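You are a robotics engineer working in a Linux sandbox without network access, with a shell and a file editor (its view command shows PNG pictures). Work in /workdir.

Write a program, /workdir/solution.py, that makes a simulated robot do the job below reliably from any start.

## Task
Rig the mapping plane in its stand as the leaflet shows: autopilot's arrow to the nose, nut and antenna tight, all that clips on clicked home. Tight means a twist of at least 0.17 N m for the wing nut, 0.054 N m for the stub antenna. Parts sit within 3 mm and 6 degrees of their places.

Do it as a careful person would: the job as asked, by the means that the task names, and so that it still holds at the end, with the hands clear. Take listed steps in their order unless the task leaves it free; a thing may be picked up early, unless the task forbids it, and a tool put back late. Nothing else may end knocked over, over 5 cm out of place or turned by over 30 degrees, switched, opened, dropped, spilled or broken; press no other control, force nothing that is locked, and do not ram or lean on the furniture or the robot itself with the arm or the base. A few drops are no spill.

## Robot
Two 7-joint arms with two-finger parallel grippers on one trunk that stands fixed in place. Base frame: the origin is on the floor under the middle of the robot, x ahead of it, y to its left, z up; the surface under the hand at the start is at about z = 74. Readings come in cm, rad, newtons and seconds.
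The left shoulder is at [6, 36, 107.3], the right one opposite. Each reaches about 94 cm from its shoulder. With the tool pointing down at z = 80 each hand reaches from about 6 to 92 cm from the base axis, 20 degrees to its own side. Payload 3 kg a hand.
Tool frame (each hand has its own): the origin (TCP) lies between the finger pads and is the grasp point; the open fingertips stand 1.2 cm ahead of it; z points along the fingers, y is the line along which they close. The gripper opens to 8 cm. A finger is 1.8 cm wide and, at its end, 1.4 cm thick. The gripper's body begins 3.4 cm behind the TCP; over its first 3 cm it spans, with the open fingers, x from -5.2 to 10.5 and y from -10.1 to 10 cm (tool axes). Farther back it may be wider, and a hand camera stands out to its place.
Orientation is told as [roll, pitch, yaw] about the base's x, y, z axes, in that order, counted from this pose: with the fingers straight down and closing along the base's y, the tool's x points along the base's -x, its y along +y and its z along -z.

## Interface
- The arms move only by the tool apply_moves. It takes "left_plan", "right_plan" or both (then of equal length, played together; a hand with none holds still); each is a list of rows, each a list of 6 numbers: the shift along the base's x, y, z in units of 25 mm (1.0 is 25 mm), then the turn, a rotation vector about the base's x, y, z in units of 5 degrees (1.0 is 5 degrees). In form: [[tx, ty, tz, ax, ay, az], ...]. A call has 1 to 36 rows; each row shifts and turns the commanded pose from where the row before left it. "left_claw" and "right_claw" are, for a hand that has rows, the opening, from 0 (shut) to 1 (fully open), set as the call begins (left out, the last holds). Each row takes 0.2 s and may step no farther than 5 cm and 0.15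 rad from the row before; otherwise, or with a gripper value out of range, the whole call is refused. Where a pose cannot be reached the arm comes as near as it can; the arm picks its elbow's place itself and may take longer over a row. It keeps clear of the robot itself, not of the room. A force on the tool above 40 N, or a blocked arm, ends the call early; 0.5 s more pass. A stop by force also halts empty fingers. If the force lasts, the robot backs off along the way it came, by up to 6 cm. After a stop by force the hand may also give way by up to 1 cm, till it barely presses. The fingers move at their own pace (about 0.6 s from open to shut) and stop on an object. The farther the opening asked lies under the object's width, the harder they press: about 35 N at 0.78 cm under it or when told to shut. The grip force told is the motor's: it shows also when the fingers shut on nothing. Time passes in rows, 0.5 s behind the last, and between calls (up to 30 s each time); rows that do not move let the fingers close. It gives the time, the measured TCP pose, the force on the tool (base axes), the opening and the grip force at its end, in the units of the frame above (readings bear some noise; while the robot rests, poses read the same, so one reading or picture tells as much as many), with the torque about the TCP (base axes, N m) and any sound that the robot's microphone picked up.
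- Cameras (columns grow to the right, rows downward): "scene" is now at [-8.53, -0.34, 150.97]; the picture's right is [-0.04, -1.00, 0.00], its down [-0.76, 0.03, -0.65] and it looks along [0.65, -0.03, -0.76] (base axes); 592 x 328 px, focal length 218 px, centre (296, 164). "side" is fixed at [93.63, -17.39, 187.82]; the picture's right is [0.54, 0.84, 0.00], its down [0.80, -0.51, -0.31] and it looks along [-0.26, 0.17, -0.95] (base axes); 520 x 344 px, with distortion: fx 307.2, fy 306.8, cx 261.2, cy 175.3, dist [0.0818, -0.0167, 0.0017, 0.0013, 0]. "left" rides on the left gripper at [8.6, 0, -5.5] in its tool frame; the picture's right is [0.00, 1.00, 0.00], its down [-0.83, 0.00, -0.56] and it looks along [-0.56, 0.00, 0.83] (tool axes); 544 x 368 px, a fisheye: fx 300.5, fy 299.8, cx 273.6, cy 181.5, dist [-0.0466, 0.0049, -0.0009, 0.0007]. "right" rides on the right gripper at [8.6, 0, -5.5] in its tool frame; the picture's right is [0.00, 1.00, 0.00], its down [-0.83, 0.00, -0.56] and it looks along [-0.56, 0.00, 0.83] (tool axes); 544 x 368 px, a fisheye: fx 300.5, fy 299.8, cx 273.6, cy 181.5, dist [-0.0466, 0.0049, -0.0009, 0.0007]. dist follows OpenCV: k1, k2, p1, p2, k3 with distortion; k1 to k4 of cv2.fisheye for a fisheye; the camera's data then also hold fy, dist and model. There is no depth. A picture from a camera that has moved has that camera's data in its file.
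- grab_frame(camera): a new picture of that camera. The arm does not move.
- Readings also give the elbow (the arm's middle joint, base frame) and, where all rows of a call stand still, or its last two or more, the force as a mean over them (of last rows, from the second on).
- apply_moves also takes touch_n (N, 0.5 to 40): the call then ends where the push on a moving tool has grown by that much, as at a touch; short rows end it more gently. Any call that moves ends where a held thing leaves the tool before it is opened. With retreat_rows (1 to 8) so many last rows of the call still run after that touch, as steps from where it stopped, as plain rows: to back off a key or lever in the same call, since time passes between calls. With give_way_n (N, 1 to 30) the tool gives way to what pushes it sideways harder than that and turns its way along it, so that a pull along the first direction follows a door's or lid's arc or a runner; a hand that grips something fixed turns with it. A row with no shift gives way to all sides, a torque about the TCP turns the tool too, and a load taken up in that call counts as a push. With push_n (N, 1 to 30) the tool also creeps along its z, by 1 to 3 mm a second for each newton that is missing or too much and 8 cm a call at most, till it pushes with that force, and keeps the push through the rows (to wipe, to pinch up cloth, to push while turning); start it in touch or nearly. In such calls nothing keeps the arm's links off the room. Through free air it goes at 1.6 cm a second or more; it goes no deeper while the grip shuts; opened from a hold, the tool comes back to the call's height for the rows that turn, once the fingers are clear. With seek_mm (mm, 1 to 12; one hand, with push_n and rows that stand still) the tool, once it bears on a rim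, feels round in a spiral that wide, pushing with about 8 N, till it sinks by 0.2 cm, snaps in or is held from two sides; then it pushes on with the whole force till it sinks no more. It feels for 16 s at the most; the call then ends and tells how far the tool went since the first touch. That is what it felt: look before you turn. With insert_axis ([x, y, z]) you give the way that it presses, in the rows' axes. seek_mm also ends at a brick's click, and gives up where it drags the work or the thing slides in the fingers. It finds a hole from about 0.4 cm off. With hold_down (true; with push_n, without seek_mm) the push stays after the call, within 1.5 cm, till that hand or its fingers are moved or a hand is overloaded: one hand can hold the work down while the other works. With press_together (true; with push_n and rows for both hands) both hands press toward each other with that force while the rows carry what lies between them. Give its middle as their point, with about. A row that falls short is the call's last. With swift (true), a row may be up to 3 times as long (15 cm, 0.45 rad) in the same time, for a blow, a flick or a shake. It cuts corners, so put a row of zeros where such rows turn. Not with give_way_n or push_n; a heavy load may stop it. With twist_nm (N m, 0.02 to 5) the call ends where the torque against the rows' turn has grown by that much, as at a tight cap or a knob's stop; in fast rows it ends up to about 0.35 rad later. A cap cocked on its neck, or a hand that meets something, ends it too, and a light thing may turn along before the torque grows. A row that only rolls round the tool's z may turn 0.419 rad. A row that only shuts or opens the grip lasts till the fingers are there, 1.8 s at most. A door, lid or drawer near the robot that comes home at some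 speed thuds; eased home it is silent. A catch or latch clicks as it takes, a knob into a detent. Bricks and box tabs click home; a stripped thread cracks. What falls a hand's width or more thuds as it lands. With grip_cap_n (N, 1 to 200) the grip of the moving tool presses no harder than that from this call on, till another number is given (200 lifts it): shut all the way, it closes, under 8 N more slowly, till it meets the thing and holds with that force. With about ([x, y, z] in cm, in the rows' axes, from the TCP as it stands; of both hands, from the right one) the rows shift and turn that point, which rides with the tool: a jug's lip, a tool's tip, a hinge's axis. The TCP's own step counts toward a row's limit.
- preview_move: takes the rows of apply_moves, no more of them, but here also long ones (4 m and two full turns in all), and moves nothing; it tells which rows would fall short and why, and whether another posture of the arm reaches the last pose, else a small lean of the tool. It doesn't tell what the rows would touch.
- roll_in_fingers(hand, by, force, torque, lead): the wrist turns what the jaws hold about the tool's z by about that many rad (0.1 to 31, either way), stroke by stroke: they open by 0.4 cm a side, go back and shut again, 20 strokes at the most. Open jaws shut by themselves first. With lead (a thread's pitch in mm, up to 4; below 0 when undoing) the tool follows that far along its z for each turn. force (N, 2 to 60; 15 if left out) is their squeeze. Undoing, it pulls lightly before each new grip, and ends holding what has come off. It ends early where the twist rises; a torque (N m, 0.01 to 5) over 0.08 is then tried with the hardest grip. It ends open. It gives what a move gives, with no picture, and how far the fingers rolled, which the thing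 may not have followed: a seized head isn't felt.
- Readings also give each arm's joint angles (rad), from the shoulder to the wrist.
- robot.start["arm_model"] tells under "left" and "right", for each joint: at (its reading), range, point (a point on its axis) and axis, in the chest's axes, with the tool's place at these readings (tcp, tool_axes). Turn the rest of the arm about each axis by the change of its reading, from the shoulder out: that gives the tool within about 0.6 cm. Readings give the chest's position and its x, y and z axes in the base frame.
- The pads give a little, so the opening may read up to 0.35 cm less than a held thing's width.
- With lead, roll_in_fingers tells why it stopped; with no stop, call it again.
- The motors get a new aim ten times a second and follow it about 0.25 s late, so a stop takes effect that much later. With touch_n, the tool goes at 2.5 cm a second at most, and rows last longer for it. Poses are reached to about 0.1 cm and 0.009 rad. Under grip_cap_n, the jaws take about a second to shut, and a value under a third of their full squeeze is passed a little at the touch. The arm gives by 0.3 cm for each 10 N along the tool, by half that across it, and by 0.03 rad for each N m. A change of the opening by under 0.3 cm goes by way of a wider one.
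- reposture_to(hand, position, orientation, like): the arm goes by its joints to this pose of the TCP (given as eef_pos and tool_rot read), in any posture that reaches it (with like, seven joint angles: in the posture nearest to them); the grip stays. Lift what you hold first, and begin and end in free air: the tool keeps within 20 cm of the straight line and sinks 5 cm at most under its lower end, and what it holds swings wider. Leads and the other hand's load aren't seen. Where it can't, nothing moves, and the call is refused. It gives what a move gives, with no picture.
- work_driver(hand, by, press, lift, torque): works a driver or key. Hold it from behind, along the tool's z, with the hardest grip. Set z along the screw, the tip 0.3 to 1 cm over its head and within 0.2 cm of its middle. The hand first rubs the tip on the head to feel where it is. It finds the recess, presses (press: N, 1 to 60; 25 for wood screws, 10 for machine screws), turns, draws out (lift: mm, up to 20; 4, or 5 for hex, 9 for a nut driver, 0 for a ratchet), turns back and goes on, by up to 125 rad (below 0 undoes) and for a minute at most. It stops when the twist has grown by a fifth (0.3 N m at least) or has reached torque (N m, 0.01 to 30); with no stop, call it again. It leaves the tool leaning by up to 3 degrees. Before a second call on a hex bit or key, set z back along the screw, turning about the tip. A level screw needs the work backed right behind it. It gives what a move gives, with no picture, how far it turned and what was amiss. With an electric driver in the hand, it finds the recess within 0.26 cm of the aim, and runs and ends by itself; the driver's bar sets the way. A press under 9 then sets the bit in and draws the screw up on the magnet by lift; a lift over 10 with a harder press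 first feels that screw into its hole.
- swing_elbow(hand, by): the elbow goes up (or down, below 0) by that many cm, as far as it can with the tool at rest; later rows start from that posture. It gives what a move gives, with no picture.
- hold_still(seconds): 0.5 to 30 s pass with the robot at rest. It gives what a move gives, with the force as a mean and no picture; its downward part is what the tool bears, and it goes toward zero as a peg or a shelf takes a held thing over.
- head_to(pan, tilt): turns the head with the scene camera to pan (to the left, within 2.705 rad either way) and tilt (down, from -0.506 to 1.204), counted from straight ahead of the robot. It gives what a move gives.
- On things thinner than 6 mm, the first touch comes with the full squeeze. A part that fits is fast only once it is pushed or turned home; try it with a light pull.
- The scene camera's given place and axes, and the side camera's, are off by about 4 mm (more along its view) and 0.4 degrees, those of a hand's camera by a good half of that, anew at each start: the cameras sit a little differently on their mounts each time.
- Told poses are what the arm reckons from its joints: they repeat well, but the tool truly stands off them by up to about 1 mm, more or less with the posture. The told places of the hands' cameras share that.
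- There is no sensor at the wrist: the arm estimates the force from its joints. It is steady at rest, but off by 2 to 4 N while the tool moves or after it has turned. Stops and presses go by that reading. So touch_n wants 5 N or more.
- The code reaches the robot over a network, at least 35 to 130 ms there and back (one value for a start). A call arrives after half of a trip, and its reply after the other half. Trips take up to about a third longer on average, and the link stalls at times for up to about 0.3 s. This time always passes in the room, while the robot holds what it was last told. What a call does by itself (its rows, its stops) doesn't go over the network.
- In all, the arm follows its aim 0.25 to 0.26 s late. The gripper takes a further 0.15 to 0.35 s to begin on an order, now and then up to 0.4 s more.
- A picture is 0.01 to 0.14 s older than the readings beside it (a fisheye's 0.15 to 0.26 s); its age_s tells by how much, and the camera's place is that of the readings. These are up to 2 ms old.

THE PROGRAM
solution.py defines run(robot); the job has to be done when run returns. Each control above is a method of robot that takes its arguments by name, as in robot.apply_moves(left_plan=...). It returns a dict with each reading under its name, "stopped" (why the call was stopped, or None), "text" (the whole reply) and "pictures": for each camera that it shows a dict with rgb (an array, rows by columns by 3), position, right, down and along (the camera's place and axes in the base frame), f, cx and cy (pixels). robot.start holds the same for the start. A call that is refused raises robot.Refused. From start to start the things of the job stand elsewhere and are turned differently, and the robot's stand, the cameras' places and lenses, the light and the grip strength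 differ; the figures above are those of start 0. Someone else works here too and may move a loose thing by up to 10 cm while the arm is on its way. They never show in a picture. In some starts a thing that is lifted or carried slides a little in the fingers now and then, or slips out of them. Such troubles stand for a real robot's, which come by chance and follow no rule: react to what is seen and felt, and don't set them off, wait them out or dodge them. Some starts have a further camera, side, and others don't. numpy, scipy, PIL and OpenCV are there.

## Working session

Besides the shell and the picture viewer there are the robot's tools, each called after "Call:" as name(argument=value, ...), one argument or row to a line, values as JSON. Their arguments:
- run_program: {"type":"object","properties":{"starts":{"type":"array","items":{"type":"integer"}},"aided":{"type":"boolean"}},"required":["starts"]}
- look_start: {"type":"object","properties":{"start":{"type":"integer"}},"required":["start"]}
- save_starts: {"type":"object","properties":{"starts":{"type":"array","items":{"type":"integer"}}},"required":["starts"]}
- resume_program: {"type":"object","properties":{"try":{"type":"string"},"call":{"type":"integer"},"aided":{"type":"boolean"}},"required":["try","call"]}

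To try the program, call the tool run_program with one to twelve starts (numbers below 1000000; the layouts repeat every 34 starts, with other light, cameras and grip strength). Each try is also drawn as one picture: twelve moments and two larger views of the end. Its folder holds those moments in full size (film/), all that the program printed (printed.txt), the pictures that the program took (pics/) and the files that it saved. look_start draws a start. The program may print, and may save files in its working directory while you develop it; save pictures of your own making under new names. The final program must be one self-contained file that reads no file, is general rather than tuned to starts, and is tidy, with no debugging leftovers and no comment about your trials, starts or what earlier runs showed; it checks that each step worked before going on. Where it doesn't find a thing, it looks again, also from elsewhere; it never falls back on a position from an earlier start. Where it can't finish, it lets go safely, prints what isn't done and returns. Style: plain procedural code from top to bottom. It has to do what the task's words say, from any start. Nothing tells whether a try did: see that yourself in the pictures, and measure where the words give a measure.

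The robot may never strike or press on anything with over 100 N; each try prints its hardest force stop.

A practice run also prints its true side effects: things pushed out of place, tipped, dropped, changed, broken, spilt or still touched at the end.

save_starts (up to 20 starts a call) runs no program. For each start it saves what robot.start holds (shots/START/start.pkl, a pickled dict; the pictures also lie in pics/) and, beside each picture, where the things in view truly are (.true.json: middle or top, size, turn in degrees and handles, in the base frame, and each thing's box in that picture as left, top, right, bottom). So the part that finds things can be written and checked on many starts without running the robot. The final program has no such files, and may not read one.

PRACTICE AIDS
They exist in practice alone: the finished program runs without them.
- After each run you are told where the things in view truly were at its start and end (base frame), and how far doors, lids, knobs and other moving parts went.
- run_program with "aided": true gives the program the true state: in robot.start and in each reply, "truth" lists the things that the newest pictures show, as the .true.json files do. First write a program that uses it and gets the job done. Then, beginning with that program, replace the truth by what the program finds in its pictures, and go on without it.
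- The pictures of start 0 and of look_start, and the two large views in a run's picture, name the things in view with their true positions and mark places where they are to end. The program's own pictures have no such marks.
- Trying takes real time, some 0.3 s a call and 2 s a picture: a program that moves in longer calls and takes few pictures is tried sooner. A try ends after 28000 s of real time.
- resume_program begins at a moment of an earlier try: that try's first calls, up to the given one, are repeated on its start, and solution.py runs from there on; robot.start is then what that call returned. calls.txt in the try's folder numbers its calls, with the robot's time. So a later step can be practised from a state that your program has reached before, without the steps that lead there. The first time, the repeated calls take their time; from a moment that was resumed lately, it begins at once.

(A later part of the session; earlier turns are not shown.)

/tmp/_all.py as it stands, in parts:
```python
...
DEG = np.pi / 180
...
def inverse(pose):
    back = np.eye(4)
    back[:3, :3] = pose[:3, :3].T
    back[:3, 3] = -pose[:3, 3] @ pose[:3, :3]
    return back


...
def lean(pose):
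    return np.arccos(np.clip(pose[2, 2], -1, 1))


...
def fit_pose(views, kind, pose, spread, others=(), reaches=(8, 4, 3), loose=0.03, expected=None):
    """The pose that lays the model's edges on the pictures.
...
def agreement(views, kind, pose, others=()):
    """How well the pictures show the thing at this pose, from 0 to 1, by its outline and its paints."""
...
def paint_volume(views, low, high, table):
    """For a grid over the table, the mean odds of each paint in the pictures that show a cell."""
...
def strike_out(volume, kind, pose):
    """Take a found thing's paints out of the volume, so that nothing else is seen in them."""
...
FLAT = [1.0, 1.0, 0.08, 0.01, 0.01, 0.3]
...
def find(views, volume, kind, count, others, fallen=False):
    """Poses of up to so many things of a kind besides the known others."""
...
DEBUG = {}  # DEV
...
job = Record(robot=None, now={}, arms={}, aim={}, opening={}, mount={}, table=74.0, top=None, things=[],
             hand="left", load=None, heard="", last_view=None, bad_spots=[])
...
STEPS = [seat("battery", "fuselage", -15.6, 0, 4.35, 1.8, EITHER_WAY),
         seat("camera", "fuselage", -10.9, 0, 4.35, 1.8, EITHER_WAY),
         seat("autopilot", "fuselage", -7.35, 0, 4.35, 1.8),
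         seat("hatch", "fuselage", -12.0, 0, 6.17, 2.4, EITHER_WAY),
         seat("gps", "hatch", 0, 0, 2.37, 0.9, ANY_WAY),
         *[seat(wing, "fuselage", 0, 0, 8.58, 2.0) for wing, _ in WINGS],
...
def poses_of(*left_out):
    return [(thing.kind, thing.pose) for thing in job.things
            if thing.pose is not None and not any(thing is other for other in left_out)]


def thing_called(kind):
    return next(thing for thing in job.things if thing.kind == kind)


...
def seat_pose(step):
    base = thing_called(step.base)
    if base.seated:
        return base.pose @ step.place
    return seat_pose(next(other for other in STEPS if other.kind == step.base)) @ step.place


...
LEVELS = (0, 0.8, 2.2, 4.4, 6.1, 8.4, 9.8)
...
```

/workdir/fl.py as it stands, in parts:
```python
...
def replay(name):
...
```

```bash
cd /workdir && cat src/20_models.py; sed -n 258,273p src/60_plan.py
```

```text
# ---------------------------------------------------------------- the kit
# Each part is drawn as it sits on the plane: x to the tail, z up, its foot at z = 0.

def fuselage_shape():
    bay, deck, half = 6.12e0, 8.42e0, 2.99e0
    front, step, back, belly = -18.98e0, -4.98e0, 5.05e0, 3.05e0
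    tail = 7.85e0
    solids = [(WHITE, box((front, step), span(half), (belly, bay))),
              (WHITE, mirrored([(step, half, belly), (step, half, deck), (back, half, belly), (back, half, deck),
                                (10.09e0, 0.42e0, deck), (10.31e0, 1.02e0, 6.68e0)])),
              (ORANGE, mirrored([(front, 2.59e0, 8.53e0), (front, 3.03e0, 8.1), (front, 2.87e0, belly),
                                 (-20.74e0, 1.92e0, 7.60e0), (-20.52e0, 2.34e0, 3.6), (-21.56e0, 1.32e0, 6.52e0),
                                 (-21.82e0, 1.42e0, 4.3), (-22.30e0, 0.5, 5.4)])),
              (BLACK, rod(6.94e0, [(0.58e0, 10.3), (0.56e0, 13.6)])),
              (GREY, box((13.53e0, 18.47e0), span(1.17e0), (6.24e0, tail)))]
    socket, base, stud, pin, pin_top = 7.80e0, 0.81e0, 0.24e0, 0.29e0, 10.49e0
    solids += [(GREY, post(socket, 0, [(base, deck), (base, 8.65e0)])),
               (WOOD, post(socket, 0, [(0.31e0, 8.6), (0.21e0, 9.53e0)])),
               (GREY, post(0, 0, [(stud, deck), (stud, 11.54e0)]))]
    pins = [(x, y, deck, pin_top, pin) for x in span(2.50e0) for y in span(1.80e0)]
    pins += [(x, 0, tail, 9.84e0, 0.23e0) for x in span(1.25e0, 16.05e0)]
    pins += [(x, y, bay, 6.70e0, 0.18e0) for x in span(5.00e0, -11.99e0) for y in span(2.15e0)]
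    solids += [(GREY, post(x, y, [(radius, foot), (radius, top - 0.15), (radius - 0.08, top)]))
               for x, y, foot, top, radius in pins]
    bays = [(-15.61e0, 2.63e0, 1.71e0), (-10.90e0, 1.62e0, 1.92e0), (-7.35e0, 1.47e0, 1.58e0)]
    return solids, [(WHITE, oblong(span(long, x), span(wide), bay)) for x, long, wide in bays], 0.3


def stand_shape():
    board, bar = 0.50e0, span(1.58e0, -0.19e0)
    solids = [box((-22.84e0, 19.40e0), span(3.98e0), (0, board)), box(bar, span(27.46e0), (0, board)),
              box((-22.75e0, -22.07e0), span(1.17e0), (board, 5.71e0)), box((15.03e0, 19.30e0), span(1.18e0), (board, 6.11e0))]
    solids += [box(bar, span(0.58e0, side * y), (board, 8.48e0)) for y in (10.99e0, 25.97e0) for side in (1, -1)]
    solids += [box(span(0.88e0, x), (side * 3.05, side * 3.78e0), (board, 4.08e0)) for x in (-15.48e0, 2.00e0)
               for side in (1, -1)]
    return [(WOOD, solid) for solid in solids], [], 0.7


def leaflet_shape():
    return [(WHITE, mirrored([(0, 21.0e0, 0), (14.85e0, 21.0e0, 25.7e0), (14.85, 21.0, 0)]))], [], 1.0


def rest_shape():
    solids = [box(span(0.68e0, x), span(3.39e0), (0, 1.50e0)) for x in span(9.0e0)]
    return [(WOOD, solid) for solid in solids + [box(span(9.0), span(0.79e0), (0, 0.41e0))]], [], 0.5


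def wing_shape(side, band):
    root, tip, top = 3.20e0, 28.00e0, 2.12e0
    inner = np.array([(-4.42e0, 0.29e0), (-4.0, 0.91e0), (-3.2, 1.11e0), (-1.8, 1.30e0), (0, 1.13e0), (2.0, 0.80e0),
                      (4.42e0, 0.12e0), (-4.07e0, 0)])
    outer = np.array([(-3.20e0, 0.19e0), (-3.2, 0.35e0), (-2.5, 0.82e0), (-1.4, 0.97e0), (0, 0.90e0), (1.6, 0.63e0),
                      (3.59e0, 0.12e0), (-3.04e0, 0)])
    stations = [root, 19.99e0, 23.97e0, tip]
    ribs = [np.insert(inner + (outer - inner) * (y - root) / (tip - root), 1, side * y, axis=1) for y in stations]
    solids = [(colour, np.vstack(ribs[k:k + 2])) for k, colour in enumerate((WHITE, band, WHITE))]
    block = 1.14e0
    solids.append((GREY, box(span(4.20e0), (side * 0.49e0, side * root), (0, block))))
    marks = [(GREY, ring(x, side * 1.8, block, 0.31e0)) for x in span(2.50e0)]
    wall, gap = 0.34e0, 0.12e0
    for x, y, long, wide in ((-0.60e0, 9.21e0, 1.8, 0.8), (-0.61e0, 16.49e0, 1.15, 0.6), (-0.61e0, 26.57e0, 1.99e0, 0.6)):
        solids.append((GREY, box(span(long + wall, x), span(wide + wall, side * y), (0.4, top))))
        marks.append((GREY, oblong(span(long + gap, x), span(wide + gap, side * y), top)))
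    return solids, marks, 0.35


def battery_shape():
    return [(BLUE, box(span(2.56e0), span(1.57e0), (0, 3.31e0)))], [], 0.2


def camera_shape():
    return [(BLACK, box(span(1.47e0), span(1.76e0), (0, 3.31e0)))], [], 0.2


def autopilot_shape():
    top, point, base, half = 3.23e0, -1.15e0, 0.30e0, 0.93e0
    arrow = [(x, y, z) for x, y in ((point, 0), (base, half), (base, -half)) for z in (top - 0.05, top + 0.04)]
    return [(PURPLE, box(span(1.36e0), span(1.47e0), (0, top))), (WHITE, np.array(arrow))], [], 0.15


def hatch_shape():
    top, peg = 2.30e0, 0.22
    return [(ORANGE, box(span(6.88e0), span(2.77e0), (0, top))),
            (GREY, post(-0.02e0, 0, [(peg, top), (peg, 3.3)]))], [], 0.3


def gps_shape():
    radius = 1.56e0
    return [(BLACK, post(0, 0, [(radius, 0), (radius, 1.24e0), (1.2, 1.30e0), (0.5, 1.40e0)], 32))], [], 0.2


def clamp_shape():
    top = 0.80e0
    holes = [(0, 0)] + [(x, y) for x in span(2.50e0) for y in span(1.80e0)]
    return ([(BLACK, rounded(3.81e0, 2.70e0, 0.82e0, (0, top)))],
            [(BLACK, ring(x, y, top, 0.41e0, 12)) for x, y in holes], 0.25)


def nut_shape():
    radius, top = 1.23e0, 1.49e0
    return ([(RED, post(0, 0, [(0.80e0, 0), (radius, 0.38e0), (radius, top)], 24))],
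            [(RED, ring(0, 0, top, 0.27e0, 12))], 0.2)


def servo_shape():
    top = 2.34e0
    return [(BLUE, box(span(1.12e0), span(0.59e0), (0, top))),
            (WHITE, box(span(0.97e0, -0.01e0), span(0.20e0), (2.55, 2.7)))], [], 0.12


def pod_shape():
    axis, body = 2.17, 1.2
    solids = [(WHITE, rod(axis, [(1.04, -4.02), (body, -3.45), (body, 1.19), (0.39, 3.19)])),
              (GREY, box(span(1.76), span(0.77), (0, 1.2))),
              (BLACK, rod(axis, [(0.93, -4.05), (0.93, -4.83)])),
              (BLUE, rod(axis, [(0.93, -4.8), (0.93, -5.21)])),
              (ORANGE, rod(axis, [(0.76, -5.15), (0.62, -5.85), (0.08, -6.67)]))]
    blade = np.array([(0, 0.6, 0.3), (0, 0.6, -0.3), (0.18, 2.3, 0.56), (-0.18, 2.3, -0.56),
                      (0.07, 4.0, 0.42), (-0.07, 4.0, -0.42), (0, 5.05, 0.08), (0, 5.05, -0.08)])
    solids += [(BLACK, blade * [1, side, side] + [-5.49, 0, axis]) for side in (1, -1)]
    return solids, [], 0.2


def blade_shape(foot, edge, half):
    """A grey foot with an orange blade on it."""
    return [(GREY, foot), (ORANGE, mirrored([(x, half, z) for x, z in edge]))], [], 0.18


def winglet_shape():
    foot, top = 0.91e0, 5.33e0
    return blade_shape(box(span(1.95e0), span(0.58e0), (0, foot)),
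                       [(-1.76e0, foot), (1.94e0, foot), (2.72e0, top), (0.76e0, top)], 0.22e0)


def fin_shape():
    foot, top = 1.39e0, 8.10e0
    return blade_shape(rounded(2.38e0, 0.89e0, 0.40e0, (0, foot)),
                       [(-2.05e0, foot), (2.24e0, foot), (2.78e0, top), (0.62e0, top)], 0.30e0)


def tailplane_shape():
    top = 0.8
    edge = [(-2.55e0, 1.39e0), (-0.24e0, 8.8), (2.46e0, 8.8)]
    return ([(WHITE, mirrored([(x, y, z) for x, y in edge for z in (0, top)]))],
            [(WHITE, ring(x, 0, top, 0.34e0, 12)) for x in span(1.25)], 0.3)


def antenna_shape():
    collar, shoulder = 0.84e0, 1.13e0
    return [(WOOD, post(0, 0, [(collar, 0), (collar, shoulder)])),
            (BLACK, post(0, 0, [(0.59e0, shoulder), (0.59e0, 3.5), (0.39e0, 5.85e0), (0.34e0, 6.0)]))], [], 0.18


# The gripper, in the tool's frame; a finger's inner face lies at y = 0.

def finger_shape():
    pad, heel = 0.94, -0.51
    outline = [(side * x, z) for x, z in ((0.85, heel), (0.82, 0.98), (0.61, 1.2)) for side in (1, -1)]
    return [(BLACK, np.array([(x, y, z) for x, z in outline for y in (0, pad)])),
            (WHITE, np.array([(x, y, z) for x, z in outline for y in (pad, 1.43)])),
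            (WHITE, np.vstack([box(span(0.86), (0.79, 1.54), [heel]), box(span(1.03), (1.73, 2.5), [-2.2])])),
            (WHITE, box(span(1.05), (1.14, 2.48), (-3.6, -2.27)))], [], 0.12


SHAPES = {"fuselage": fuselage_shape(), "stand": stand_shape(), "leaflet": leaflet_shape(), "rest": rest_shape(),
          "green wing": wing_shape(1, GREEN), "red wing": wing_shape(-1, RED), "battery": battery_shape(),
          "camera": camera_shape(), "autopilot": autopilot_shape(), "hatch": hatch_shape(), "gps": gps_shape(),
          "clamp": clamp_shape(), "nut": nut_shape(), "servo": servo_shape(), "pod": pod_shape(),
          "winglet": winglet_shape(), "fin": fin_shape(), "tailplane": tailplane_shape(),
          "antenna": antenna_shape(), "finger": finger_shape()}
        tools = grip_poses(hold, pose)
        tools = tools[-tools[:, :3, 2] @ pose[:3, 2] >= np.cos(tilt)]
        for hand in HANDS:
            costs, joints = stance_costs(hand, tools, hold.width, maps)
            costs += hold.cost + 1.5 * slant(tools) + 0.15 * (hand != job.hand)
            best = np.argsort(costs)[:np.isfinite(costs).sum()]
            best = best[margins_kept(placed(tools[best], BODY_POINTS), with_itself) > 0][:count]
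            if len(best):
                options.append(Record(hand=hand, hold=hold, tools=tools[best], costs=costs[best], joints=joints[best]))
    return sorted(options, key=lambda option: option.costs[0])


def moving_use(pose):
    return MOVING if is_upright(pose) else RIGHTING
```

```bash
cd /workdir && cat fl.py; echo ----; cat sim.py; echo ----; cat devtail.py; echo ---; cat dbg1.py; ls runs/026_start71 | head -20; ls runs/026_start71/pics | wc -l; cat runs/026_start71/printed.txt
```

```text
"""offline replay of a final-build run's pictures"""
from sim import *
import json,dev
exec(re.search(r'def survey\(\):.*?\n\n\n',source(),re.S)[0].replace('def survey','def survey0'),vars(dev))
def picviews(name):
    out=[]
    for p in sorted(glob.glob(f'/workdir/runs/{name}/pics/*.png'),key=lambda p:int(p.split('/')[-1].split('_')[0])):
        if p.split('/')[-1].startswith('000'): continue
        c=json.load(open(p[:-3]+'json')); told=shift(*c['position']); told[:3,:3]=Rotation.from_matrix(np.transpose([c[a] for a in ('right','down','along')])).as_matrix()
        im=np.ascontiguousarray(cv2.imread(p)[:,:,::-1])
        out.append(Record(hand=p[:-4].split('_')[-1],image=im,table=table_colour(im),told=told,pose=told,load=[],lens=[float(c[n]) for n in ('f','fy','cx','cy')]+c['dist'],fingers=finger_poses(8.0)))
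    return out
def replay(name):
    V=picviews(name); S=[(53, 0, 24, 8), (53, 21, 24, 6), (72, 18, 8, 4), (75, 0, 8, 8), (72, -18, 8, 7), (53, -21, 24, 3)]
    for h in HANDS:
        own=[v for v in V if v.hand==h]
        M=np.mean([inverse(shift(x,y+SIDE[h]*26,job.table+32)@turn(y=p*DEG)@DOWN)@v.told for v,(x,y,p,o) in zip(own,S)],0); M[:3,:3]=Rotation.from_matrix(M[:3,:3]).as_matrix()
        for v in own: v.tool=v.told@inverse(M)
        for v,s in zip(own,S): v.fingers=finger_poses(s[3])
    dev.sweep=lambda st:list(V[:12]) if len(st)==6 else []
    dev.survey0()
    for v in V: v.pose=v.tool@job.mount[v.hand]
    return V
if __name__=='__main__':
    V=replay(sys.argv[1])
    for t in job.things: print(t.kind,None if t.pose is None else middle_of(t).round(1),DEBUG.get(t.kind,[])[:4])
----
from dev import *
import dev
st=pickle.load(open('shots/0/start.pkl','rb')); dev.survey=lambda:0; begin(Record(start=st)); WW=pickle.load(open('worlds.pkl','rb'))
def pick(part,plan):
    job.load=Record(part=part,plan=plan,tilt=slant(part.pose@plan.tool)/DEG,cost=0); job.hand=plan.hand
def down(goal): l=job.load; print(f'[{l.part.kind} t{l.tilt:.0f}'+(' ASKEW %.1f'%l.plan.hold.cost+str(l.plan.hold.ways[0].round(1))+' f%.1f'%l.plan.hold.floor)*(ASKEW in l.plan.hold.uses)+']',end=' '); l.part.pose=raised(at_rest(l.part.kind,goal),job.table); job.load=None; lean(goal)%(np.pi/2)>.3 and print(f"L{lean(goal)/DEG:.0f} s{slant(goal@l.plan.tool)/DEG:.0f}",end=" ")
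def put(step,part,plan):
    pick(part,plan); goal=plan.goal
    l=job.load; l.part.pose=seat_pose(step); l.part.seated=True; job.load=None
    if l.plan.cost>4.5 or lean(goal)>.02: print(f'{l.part.kind}({l.plan.cost:.1f} t{l.tilt:.0f} L{lean(goal)/DEG:.0f})',end=' ')
def sl(part,plan): print(f'[SLIDE {part.kind} {length(plan.way):.0f} o{plan.opening:.0f} {"UNDER"*bool(plan.entry.any())} t{slant(part.pose@plan.tool)/DEG:.0f}]',end=' '); part.pose=shift(*plan.way)@part.pose
dev.pick_up,dev.set_down,dev.put_in,dev.slide=pick,down,put,sl
def play(W):
    job.things=[new_thing(*w) for w in W]; job.top=np.zeros(MAP_SIZE,bool); F=W[0][1]
    a,b=map_cells(np.array([[F[0,3]-25.5,F[1,3]-70],[F[0,3]+47,F[1,3]+70]])); job.top[a[0]:a[1],b[0]:b[1]]=1
    for n in {t.step for t in loose_parts()}: part_for(n)
    for n,step in enumerate(STEPS):
        if not any(t.kind==step.kind for t in loose_parts()): job.things.append(new_thing(step.kind,seat_pose(step))); job.things[-1].seated=True; continue
        try:
            for i in range(14):
                if advance(n): break
            else: raise Trouble('loop')
        except Trouble as e:
            p=part_for(n); print('!!FAIL',step.kind,e,middle_of(p).round(),end=' '); p.pose=seat_pose(step); p.seated=True
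if __name__=='__main__':
  for s in map(int,sys.argv[1:]):
    if s in WW: t=time.time(); print(s,end=': '); play(WW[s]); print('%.0fs'%(time.time()-t),flush=True)
----


# ---- development logging (never part of the final file)
import os as _os, pickle as _pickle, time as _time, glob as _glob, json as _json, traceback as _tb
_START = int(_os.getcwd().split("start")[-1].split("_")[0]) if "start" in _os.getcwd() else -1
_LOG = open("log.txt", "a"); _N = Record(call=0, view=0, step=0, first=0)
def _fmt(x):
    if isinstance(x, np.ndarray): return "[" + " ".join("%.2f" % v for v in x.ravel()) + "]"
    if isinstance(x, (float, np.floating)): return "%.2f" % x
    if isinstance(x, (tuple, list)): return "(" + " ".join(map(_fmt, x)) + ")"
    return str(x)
def note(*a):
    _LOG.write(" ".join(map(_fmt, a)) + "\n"); _LOG.flush()
_call, _take_view, _rig, _begin, _run = call, take_view, rig, begin, run
_SKIP = ("clock", "left", "right", "chest", "head pan", "stops so far")
def call(control, **a):
    _N.call += 1
    try: r = _call(control, **a)
    except Exception as e:
        note("  !REFUSED", control, repr(e)); _N.call -= 1; raise
    h = a.get("hand") or ("left" if "left_plan" in a else "right" if "right_plan" in a else job.hand)
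    extra = [l for l in r["text"].split("\n") if not (l.startswith(_SKIP) and (l.split(":")[0] in r or "joints allow" in l or l.startswith("stops")))]
    extra = [l.replace("the force on the tool changed by as much as was asked", "touch").replace("; the commanded pose now lies on the row's line, as far along as the tool got", "").replace("stopped in ", "").replace(" hand)", ")") for l in extra]
    opts = {k.split("_")[-1] if "claw" in k else k: round(v, 2) if isinstance(v, float) else v for k, v in a.items() if "plan" not in k and k not in ("hand", "position", "orientation", "like", "insert_axis")}
    note("  #%d %.0fs" % (_N.call, r["clock"]), h[0], len(a.get(h + "_plan", ())) or control, *("%s=%s" % kv for kv in opts.items()), np.array(r[h + "_eef_pos"]), "F", str(r[h + "_force"]).replace(",", ""), "w", r[h + "_gripper_width"], "G%.0f" % r[h + "_grip_force"], *(["|"] + extra if extra else []))
    return r
def take_view(hand):
    v = _take_view(hand); _N.call += 1; _N.view += 1; v.number = _N.view; v.call = _N.call
    cv2.imwrite("v%03d.png" % v.number, v.image[:, :, ::-1])
    with open("views.pkl", "ab") as f: _pickle.dump({**vars(v), "image": None, "things": [(t.kind, t.pose) for t in job.things]}, f)
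    note("  view", v.number)
    return v
def rig(k):
    step = STEPS[k]
    if k < _N.first or k > _CONF.get("last", 99) or k not in _CONF.get("steps", range(99)): return
    _pickle.dump(({n: v for n, v in vars(job).items() if n not in ("robot", "now")}, _N.call), open("state%02d.pkl" % k, "wb"))
    note("==== step", k, step.kind, "call", _N.call, "cpu %.0f" % _time.process_time(), "real %.0f" % (_time.time() - _N.t0))
    return _rig(k)
def begin(robot):
    _N.t0 = _time.time()
    if robot.start["clock"] > 1:
        state, _N.call = _pickle.load(open(_CONF["state"], "rb")); vars(job).update(state)
        job.robot, job.now = robot, dict(robot.start); _N.first = int(_CONF["state"][-6:-4])
        if "left_eef_pos" not in job.now: call("hold_still", seconds=0.5)
    else: _begin(robot)
def run(robot):
    if "clock" not in robot.start: robot.start["clock"] = 99
    try: _run(robot)
    except Exception:
        note("CRASH", _tb.format_exc()); print(_tb.format_exc()[-700:])
    note("==== end", "cpu %.0f" % _time.process_time(), "real %.0f" % (_time.time() - _N.t0))
---
from sim import *
def setup(s):
    W=WW[s]
    job.things=[new_thing(*w) for w in W]; job.top=np.zeros(MAP_SIZE,bool); F=W[0][1]
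    a,b=map_cells(np.array([[F[0,3]-30,F[1,3]-66],[F[0,3]+45,F[1,3]+66]])); job.top[a[0]:a[1],b[0]:b[1]]=1
    for n in {t.step for t in loose_parts()}: part_for(n)
    return F
if __name__=='__main__':
  for s in sorted(WW):
    F=setup(s); out=[]
    for p in loose_parts():
        c=pick_cost(p.kind,p.pose,rigged_up_to(0))
        if c>3:
            L=inverse(F)@p.pose
            out.append('%s %.1f (%.1f,%.1f,%.0f°)'%(p.kind,c,L[0,3],L[1,3],heading(L)/DEG))
    print(s,F[:2,3].round(),out,flush=True)
calls.txt
film
film.png
pics
printed.txt
solution.py
528
Stopped: there is no way to get at the clamp. Not done: clamp, nut, servo, servo, pod, pod, winglet, winglet, tailplane, fin, antenna
```

```bash
cd /workdir && cat src/30_edges.py; cat pat.py; cat sheet.py
```

```text
MODELS = {kind: make_model(*shape) for kind, shape in SHAPES.items()}


# ---------------------------------------------------------------- pictures

MOUNT = np.array([[0, -0.8266, -0.5628, 8.565], [1, 0, 0, 0], [0, -0.5628, 0.8266, -5.40], [0, 0, 0, 1]])  # DEV
def project(view, points):
    """Pixels of points in a fisheye view; view.pose has the axes right, down and along."""
    local = (points - view.pose[:3, 3].astype(points.dtype)) @ view.pose[:3, :3].astype(points.dtype)
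    x, y = local[..., 0], local[..., 1]
    radius = np.sqrt(x * x + y * y) + 1e-9
    angle = np.arctan2(radius, local[..., 2])
    square = np.minimum(angle * angle, 1.7)
    fx, fy, cx, cy, k1, k2, k3, k4 = view.lens
    scale = angle * (1 + square * (k1 + square * (k2 + square * (k3 + square * k4)))) / radius
    return np.stack([fx * scale * x + cx, fy * scale * y + cy], -1)


def in_picture(view, pixels, border):
    rows, columns = view.image.shape[:2]
    u, v = pixels[..., 0] - columns / 2, pixels[..., 1] - rows / 2
    return ((np.abs(u) < columns / 2 - border) & (np.abs(v) < rows / 2 - border)
            & (u * u + v * v < (1.01 * view.lens[0] - border) ** 2))


def sample(image, pixels):
    flat = pixels.reshape(len(pixels), -1, 2).astype(np.float32)
    values = cv2.remap(image, flat, None, cv2.INTER_LINEAR, borderMode=cv2.BORDER_REPLICATE)
    return values.reshape(pixels.shape[:-1] + image.shape[2:])


def changed(record, **values):
    return Record(**{**vars(record), **values})


def finger_poses(opening):
    return [shift(y=opening / 2), turn(z=np.pi) @ shift(y=opening / 2)]


def in_sight(view, points, others, border=4):
    """Which points are in the picture, with neither the gripper nor one of the other things before them."""
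    x, _, z = ((points - view.pose[:3, 3]) @ view.tool[:3, :3]).T
    seen = in_picture(view, project(view, points), border) & (z > -0.35 * x)
    fingers = [("finger", view.tool @ pose) for pose in view.fingers]
    for kind, pose in fingers + view.load + list(others):
        seen[seen] = ~hidden_by(MODELS[kind], pose, points[seen], view.pose[:3, 3], 0.07 * (kind == "finger") - 0.02)
    return seen


# ---------------------------------------------------------------- colours

# A row of weights for each paint, and a last one for the room. They apply to the
# terms up to second order of brightness and two hues, taken against the table's colour.
PAINTS = np.array([
    [6.1, 3.0, -10.4, -4.3, -1.1, -1.6, 1.8, 0.4, -7.1, -1.5],
    [1.1, 2.4, 4.0, -7.6, 1.0, -0.1, 2.0, -5.1, 0.2, -7.1],
    [0.8, -4.6, 2.0, 7.3, -0.6, 1.7, 1.4, 1.3, -4.4, 1.4],
    [1.1, -2.8, -0.8, 5.2, 2.0, -0.3, 0.3, 2.1, -1.5, 3.1],
    [1.3, -1.0, -1.7, -10.8, 0.1, -0.7, -0.3, -4.4, -3.9, -1.5],
    [-3.8, -2.1, 3.7, -0.2, -1.7, 0.1, 0.7, 2.7, 0.2, 2.6],
    [-4.7, -0.3, 2.6, 2.1, 0.6, 0.5, -0.6, 6.0, 2.5, -1.9],
    [1.0, 2.8, -4.7, -12.5, -0.6, 0.3, -3.4, -5.9, 3.5, 1.4],
    [0.4, 2.1, -2.3, 12.7, 1.9, -0.6, -1.2, 1.7, 0.2, 2.9],
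    [-3.4, -0.1, 2.5, 7.9, 1.9, 2.8, -2.2, 2.7, 8.0, 4.9],
    [0.1, 0.6, 5.0, 0.2, -3.5, -2.1, 1.4, -1.4, 2.2, -4.3]])


def table_colour(image):
    """The colour of the teal table in a picture, as the measure of its light and colour cast."""
    pixels = cv2.resize(image, None, fx=0.25, fy=0.25, interpolation=cv2.INTER_AREA).reshape(-1, 3) + 1.0
    red, green, blue = np.log(pixels).T
    teal = (green > 3.8) & (np.abs(blue - green - 0.03) < 0.22) & (np.abs(green - red - 0.42) < 0.23)
    return np.median(pixels[teal], 0) if teal.sum() > 200 else np.median(pixels, 0) * [0.6, 0.85, 0.85]


def colour_terms(rgb, table):
    red, green, blue = np.moveaxis(np.log((rgb + 10.0) / (table + 10.0)).astype(np.float32), -1, 0)
    axes = [np.ones_like(red), (red + green + blue) / 3, 2 * (red - green), 3 * (blue - green)]
    return np.stack([a * b for a, b in itertools.combinations_with_replacement(axes, 2)], -1)


def paint_odds(view, rgb):
    """How well each paint suits each colour, from 0 to 1 for the best."""
    scores = colour_terms(rgb, view.table) @ PAINTS.T.astype(np.float32)
    return np.exp(scores - scores.max(-1, keepdims=True))


def likeness(view, rgb, paints):
    return np.take_along_axis(paint_odds(view, rgb), paints[..., None], -1)[..., 0]


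# ---------------------------------------------------------------- fitting models to edges

def edge_cues(view, kind, pose, others, reach):
    """For each visible edge point of the model, the nearest steps of colour across it.

    Gives the points, how many pixels each moves across its edge per cm, and the
    offsets (px) and strengths of up to three steps within reach.
    """
    model = MODELS[kind]
    eye = carry(inverse(pose), view.pose[:3, 3])
    facing = np.einsum("nfi,ni->nf", model.edge_faces, eye - model.edge_points) > 0
    outline = facing[:, 0] != facing[:, 1]
    sharp = (model.edge_faces[:, 0] * model.edge_faces[:, 1]).sum(1) < 0.6
    index = np.flatnonzero(outline | (sharp & facing.all(1)))
    index = index[in_sight(view, carry(pose, model.edge_points[index]), others)]
    index = index[~hidden_by(model, SAME, model.edge_points[index], eye, -0.012)]
    if len(index) < 6:
        return None
    points = carry(pose, model.edge_points[index])
    pixels = project(view, points)
    motion = (project(view, points[:, None] + 0.01 * np.eye(3)) - pixels[:, None]) / 0.01
    ways = model.edge_ways[index] @ pose[:3, :3].T
    along = np.einsum("ni,nij->nj", ways / length(ways)[:, None], motion)
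    extent = length(along) * model.edge_lengths[index]
    along /= length(along)[:, None] + 1e-9
    across = along[:, ::-1] * [1, -1]
    pull = np.einsum("nij,nj->ni", motion, across)
    outward = np.where((pull * (model.edge_faces[index].sum(1) @ pose[:3, :3].T)).sum(1) < 0, -1, 1)[:, None]
    across, pull = across * outward, pull * outward

    steps = np.arange(-reach - 3.0, reach + 3.5)
    line = pixels[:, None] + steps[:, None] * across[:, None]
    image = view.image.astype(np.float32)
    profile = sum(sample(image, line + k * along[:, None]) for k in (-1.3, 0, 1.3)) / 3
    slope = length(profile[:, 2:] - profile[:, :-2])
    before, here, after = slope[:, 1:-3], slope[:, 2:-2], slope[:, 3:-1]
    inside, outside = profile[:, 1:-5], profile[:, 5:-1]
    contrast = (here / (7 + 0.10 * np.minimum(length(inside), length(outside)))) ** 2
    strength = np.where((here >= before) & (here > after), contrast / (1 + contrast), 0)
    best = np.argsort(-strength, axis=1)[:, :4]
    rows = np.arange(len(index))[:, None]
    before, here, after = before[rows, best], here[rows, best], after[rows, best]
    offsets = steps[3:-3][best] + np.clip(0.5 * (after - before) / (2 * here - before - after + 1e-6), -0.5, 0.5)
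    colours = model.edge_colours[index][:, None]
    own = likeness(view, inside[rows, best], colours)
    beyond = likeness(view, outside[rows, best], colours)
    return Record(points=points, pull=pull, offsets=offsets, strength=strength[rows, best], own=own, beyond=beyond,
                  index=index, pixels=pixels, across=across,  # DEV
                  outline=outline[index], weight=np.minimum(extent / 4, 1))


def solve_cues(cues, slopes, spread, bias, blur):
    """The step that best lays the edges on their steps of colour.

    slopes tells how each edge point moves with the unknowns; these are expected
    within the spread of -bias. The match narrows from blur pixels to under one.
    """
    offsets = np.vstack([cue.offsets for cue in cues])
    strength = np.vstack([cue.strength * (0.15 + 0.85 * cue.own) for cue in cues])
    weight = np.concatenate([cue.weight * min(0.5, 60 / cue.weight.sum()) for cue in cues])
    prior = 1 / np.asarray(spread, float) ** 2
    step = np.zeros(len(prior))
    for width in np.repeat(np.geomspace(max(blur, 0.8), 0.8, 5), 3):
        misses = offsets - (slopes @ step)[:, None]
        match = strength * np.exp(-0.5 * (misses / width) ** 2)
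        match *= (weight / (match.sum(1) + 0.2) / width ** 2)[:, None]
        information = (slopes.T * match.sum(1)) @ slopes + np.diag(prior)
        step = np.linalg.solve(information, slopes.T @ (match * offsets).sum(1) - prior * bias)
    return step, information


def fit_pose(views, kind, pose, spread, others=(), reaches=(8, 4, 3), loose=0.03, expected=None):
    """The pose that lays the model's edges on the pictures.

    spread is how far it may lie from the expected pose (along and about x, y, z);
    loose is how far each view may stand off its told place.
    """
    middle = MODELS[kind].middle
    expected = pose if expected is None else expected
    for reach in reaches:
        cues = [cue for cue in (edge_cues(view, kind, pose, others, reach) for view in views) if cue]
        if not cues:
            break
        pivot = carry(pose, middle)
        slopes = np.vstack([np.hstack([cue.pull, np.cross(cue.points - pivot, cue.pull)]
                                      + [cue.pull * (cue is other) for other in cues]) for cue in cues])
        bias = np.r_[pivot - carry(expected, middle), turn_between(expected, pose), np.zeros(3 * len(cues))]
        step, _ = solve_cues(cues, slopes, np.r_[spread, np.full(3 * len(cues), loose)], bias, reach / 2.5)
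        pose = nudged(pose, step[:6], pivot)
    return pose


def fit_mount(views, mount):
    """Where the camera really sits on its hand, from the finger pads in its own pictures."""
    moved = np.zeros(3)
    for reach in (20, 12, 6, 3, 3):
        cues = []
        for view in views:
            own = changed(view, tool=SAME, pose=shift(*moved) @ mount, fingers=[])
            for finger, other in (view.fingers, view.fingers[::-1]):
                cues.append(edge_cues(own, "finger", finger, [("finger", other)], reach))
        cues = [cue for cue in cues if cue]
        for cue in cues:
            cue.weight = cue.weight * (cue.points[:, 2] > -1.5)
        moved += solve_cues(cues, -np.vstack([cue.pull for cue in cues]), [0.3] * 3, moved, reach / 2.5)[0]
    return shift(*moved) @ mount
import sys,glob,re
for d in sorted(glob.glob(f'runs/{sys.argv[1]}_start*'),key=lambda s:int(s.split('start')[1])):
    L=[l.split() for l in open(d+'/calls.txt')]
    s=''.join({'apply_moves':'m','grab_frame':'g','reposture_to':'','roll_in_fingers':'R'}.get(l[3],'?') for l in L)
    print(d[-7:],re.sub(r'm+',lambda m:str(len(m[0])) if len(m[0])>1 else '',s).replace('g','.'))
    extra=[' '.join(l) for l in L if len(l)>4]
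    if extra: print('   ',extra[:20])
import sys,glob,cv2,numpy as np
import os; RUN=os.environ.get('RUN','026'); out=sys.argv[1]; rows=[]
for spec in sys.argv[2:]:
    s,ks=spec.split(':')
    pics=[p for p in sorted(glob.glob(f'runs/{RUN}_start{s}/pics/*.png'),key=lambda p:int(p.split('/')[-1].split('_')[0])) if not p.split('/')[-1].startswith('000')]
    row=[]
    for k in map(int,ks.split(',')):
        im=cv2.resize(cv2.imread(pics[k]),(380,257),interpolation=cv2.INTER_AREA)
        cv2.putText(im,f'{s}:{k}',(4,18),0,0.6,(0,255,255),2); row.append(im)
    while len(row)<5: row.append(row[0]*0)
    rows.append(np.hstack(row))
cv2.imwrite(f'v/{out}.png',np.vstack(rows))
```

```bash
cd /workdir && python pat.py 026 | grep -A1 'start71\|tart71' | cut -c1-700; RUN=026 python sheet.py a1 71:50,51,52,53,54 71:55,56,57,58,59 71:60,61,62,63,64
```

```text
start71 ............2..4..7...4..7...4..7.2..4.5..2...4..4..7...3.......2..4..7.2..4.5...6.........5..7.2..4.5...4.5...4.5...4..7.2..4..4...............3....3...............3...................3...................3..................2.3...................3...................3...............3....3.....3..............3
start72 ............2..4..10...4..7...4..7.2..4.5...4..7.2..4..8.2..10...4.5...4..7.2..4.5.2..4.5.2..4..7.2..4..7...4.3.3RRR4R2...4..7...4.5.2..4..7.2..4.5.2..4..7...4..8...4..7...4..7...9.......5.......3.......3.......3.......3.......3.......3.......3.......3
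```

View /workdir/v/a1.png

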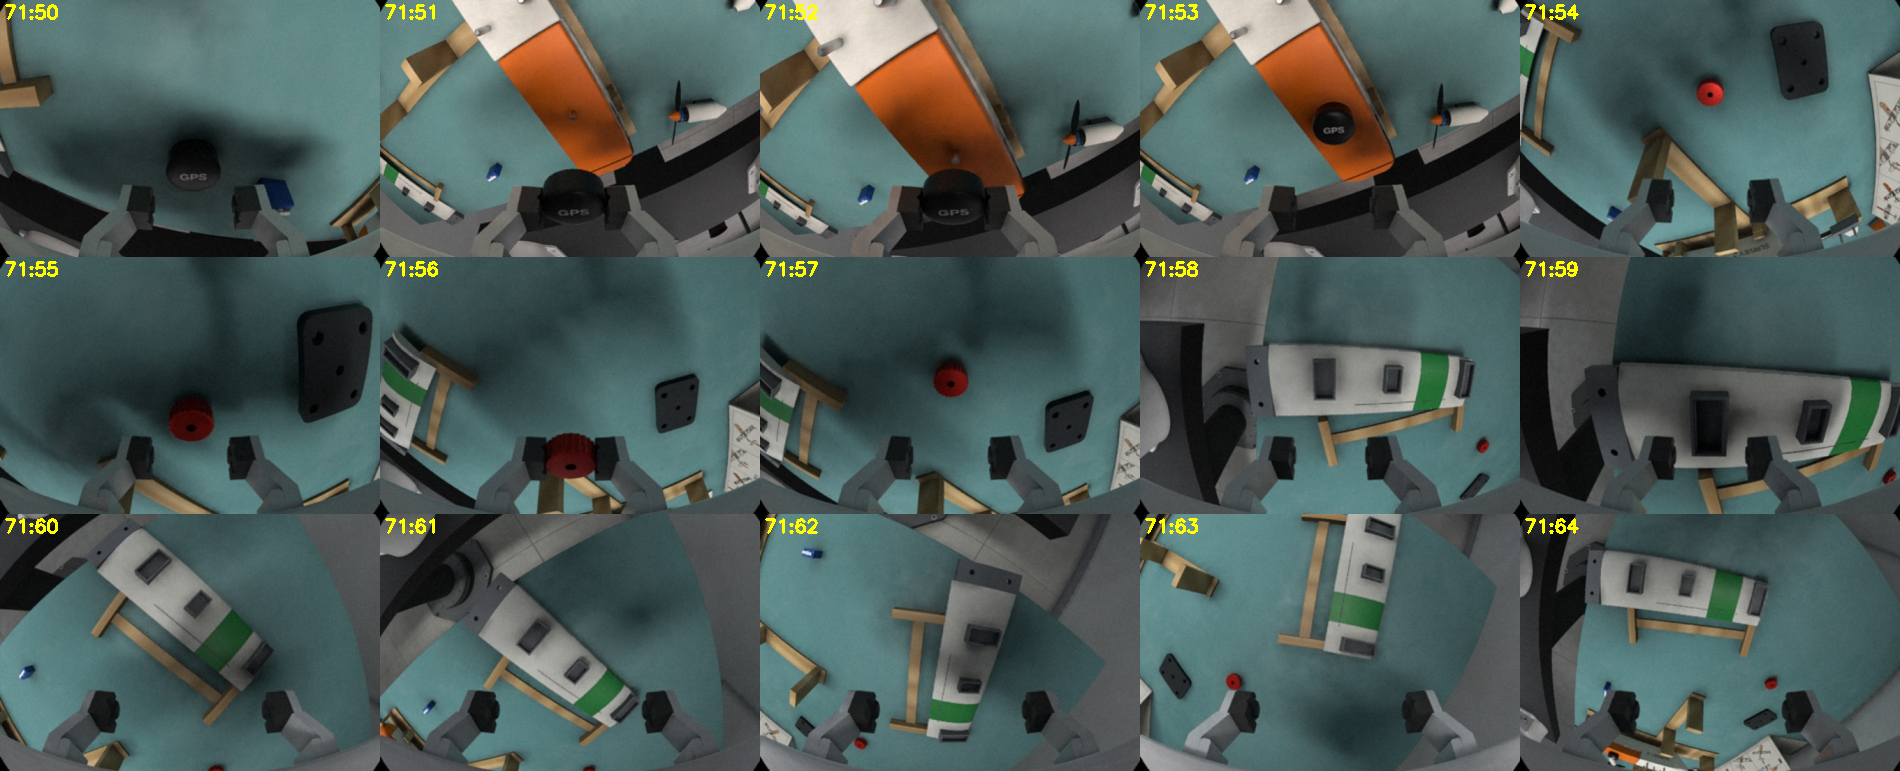

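```bash
cd /workdir && RUN=026 python sheet.py a1 71:89,90,91,92,93 71:94,95,96,97,98 71:99,100,101,102,103 71:104,105,106,107,108
cat > t9.py <<'E'
from fl import *
V=replay('026_start71')
for t in job.things:
    if t.step is not None and t.step<7: t.pose=seat_pose(STEPS[t.step]); t.seated=True
c=thing_called('clamp'); c.pose=None
home=seat_pose(STEPS[7])
for k in range(91,104):
    print(k,V[k].pose[:3,3].round(),round(agreement([V[k]],'clamp',fit_pose([V[k]],'clamp',home,FLAT,poses_of()),poses_of()),2))
views=V[93:96]; place=home[:3,3]
for level in LEVELS:
    volume = paint_volume(views, place[:2] - 30, place[:2] + 30, job.table + level)
    for kind, pose in poses_of(): strike_out(volume, kind, pose)
    p=find(views,volume,'clamp',1,poses_of(),True); print(level,DEBUG['clamp'][:4],p and ((inverse(home)@p[0])[:3,3].round(1),lean(p[0])/DEG))
E
python t9.py
```

```text
survey {'servo': [0.62, 0.59, 0.14]}
91 [65. -0. 99.] 0.37
92 [65. -0. 94.] 0.32
93 [ 65.  -0. 101.] 0.85
94 [ 51.   8. 101.] 0.9
95 [ 51.  -8. 101.] 0.94
96 [70. 17. 95.] 0.51
97 [59. 28. 95.] 0.65
98 [49. 17. 95.] 0.69
99 [59.  6. 95.] 0.0
100 [70. 18. 94.] 0.47
101 [59. 29. 94.] 0.77
102 [48. 18. 94.] 0.66
103 [59.  7. 94.] 0.0
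0 [0.74, 0.57, 0.44, 0.4] (array([ 4.3, 17.1, -5.9]), np.float64(92.42910807451877))
0.8 [0.7, 0.42, 0.42, 0.4] (array([ 4.2, 17.9, -6.7]), np.float64(94.67197398662417))
2.2 [0.66, 0.51, 0.36, 0.33] (array([ 4.3, 17.4, -6.1]), np.float64(94.51363000872547))
4.4 [0.79, 0.23, 0.09, 0.04] (array([ 0.1, -0. , -0.5]), np.float64(154.22938075826696))
6.1 [0.75, 0.26, 0.07] (array([-0. , -0.5, -0.9]), np.float64(32.38404211638351))
8.4 [0.91, 0.17] (array([-0.1,  0. ,  0.7]), np.float64(177.48935273712556))
9.8 [0.89] (array([-0.1, -0. , -0.1]), np.float64(0.13022958050347028))
```

View /workdir/v/a1.png

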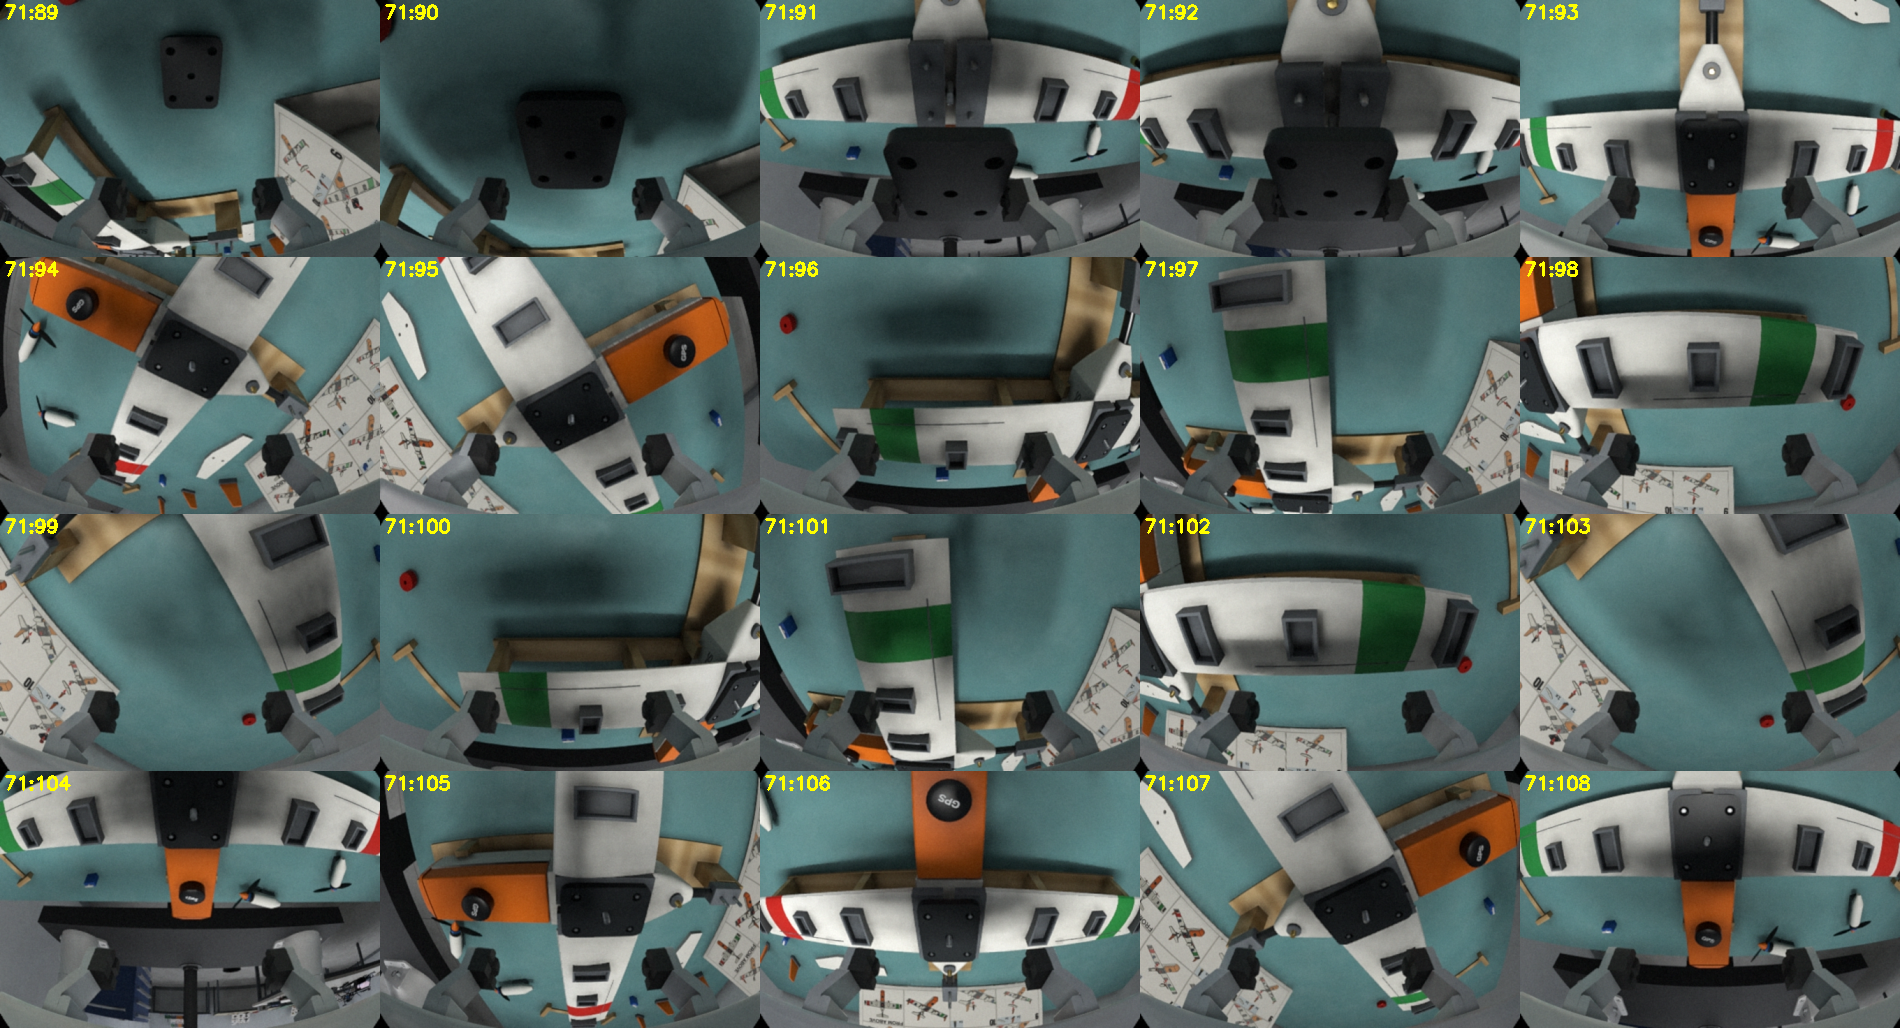

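```bash
cd /workdir && cat > t10.py <<'E'
from fl import *
V=replay('026_start153')
for k in list(range(88,104))+list(range(205,216)):
    print(k,V[k].hand,V[k].pose[:3,3].round(),end='; ')
rows=[]
for k in (90,91,100,210,211,212,213,214):
    im=V[k].image[:,:,::-1].copy(); cv2.putText(im,str(k),(4,18),0,0.6,(0,255,255),2); rows.append(im)
cv2.imwrite('v/a2.png',np.vstack([np.hstack(rows[:4]),np.hstack(rows[4:])]))
E
python t10.py
```

```text
survey {'rest': [0.73, 0.19, 0.14], 'clamp': [0.54, 0.46, 0.07]}
88 left [80.  9. 92.]; 89 left [80.  9. 95.]; 90 right [ 83. -25.  90.]; 91 right [ 83. -25.  81.]; 92 right [ 81. -34. 101.]; 93 right [ 68. -26. 101.]; 94 right [ 68. -41. 101.]; 95 right [ 87. -31.  97.]; 96 right [ 76. -20.  97.]; 97 right [ 66. -31.  97.]; 98 right [ 76. -42.  97.]; 99 right [ 75. -31.  95.]; 100 right [ 74. -31.  86.]; 101 right [ 74. -24.  94.]; 102 right [ 85. -25. 101.]; 103 right [ 72. -18. 101.]; 205 right [ 84. -35.  92.]; 206 right [ 84. -35.  83.]; 207 right [ 84. -48.  92.]; 208 right [ 78. -46.  94.]; 209 right [ 78. -46.  84.]; 210 right [ 52. -42.  92.]; 211 right [ 52. -42.  89.]; 212 right [ 53. -40.  97.]; 213 right [ 53. -40.  87.]; 214 right [ 85.   1. 102.]; 215 right [86.  5. 98.]; 
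```

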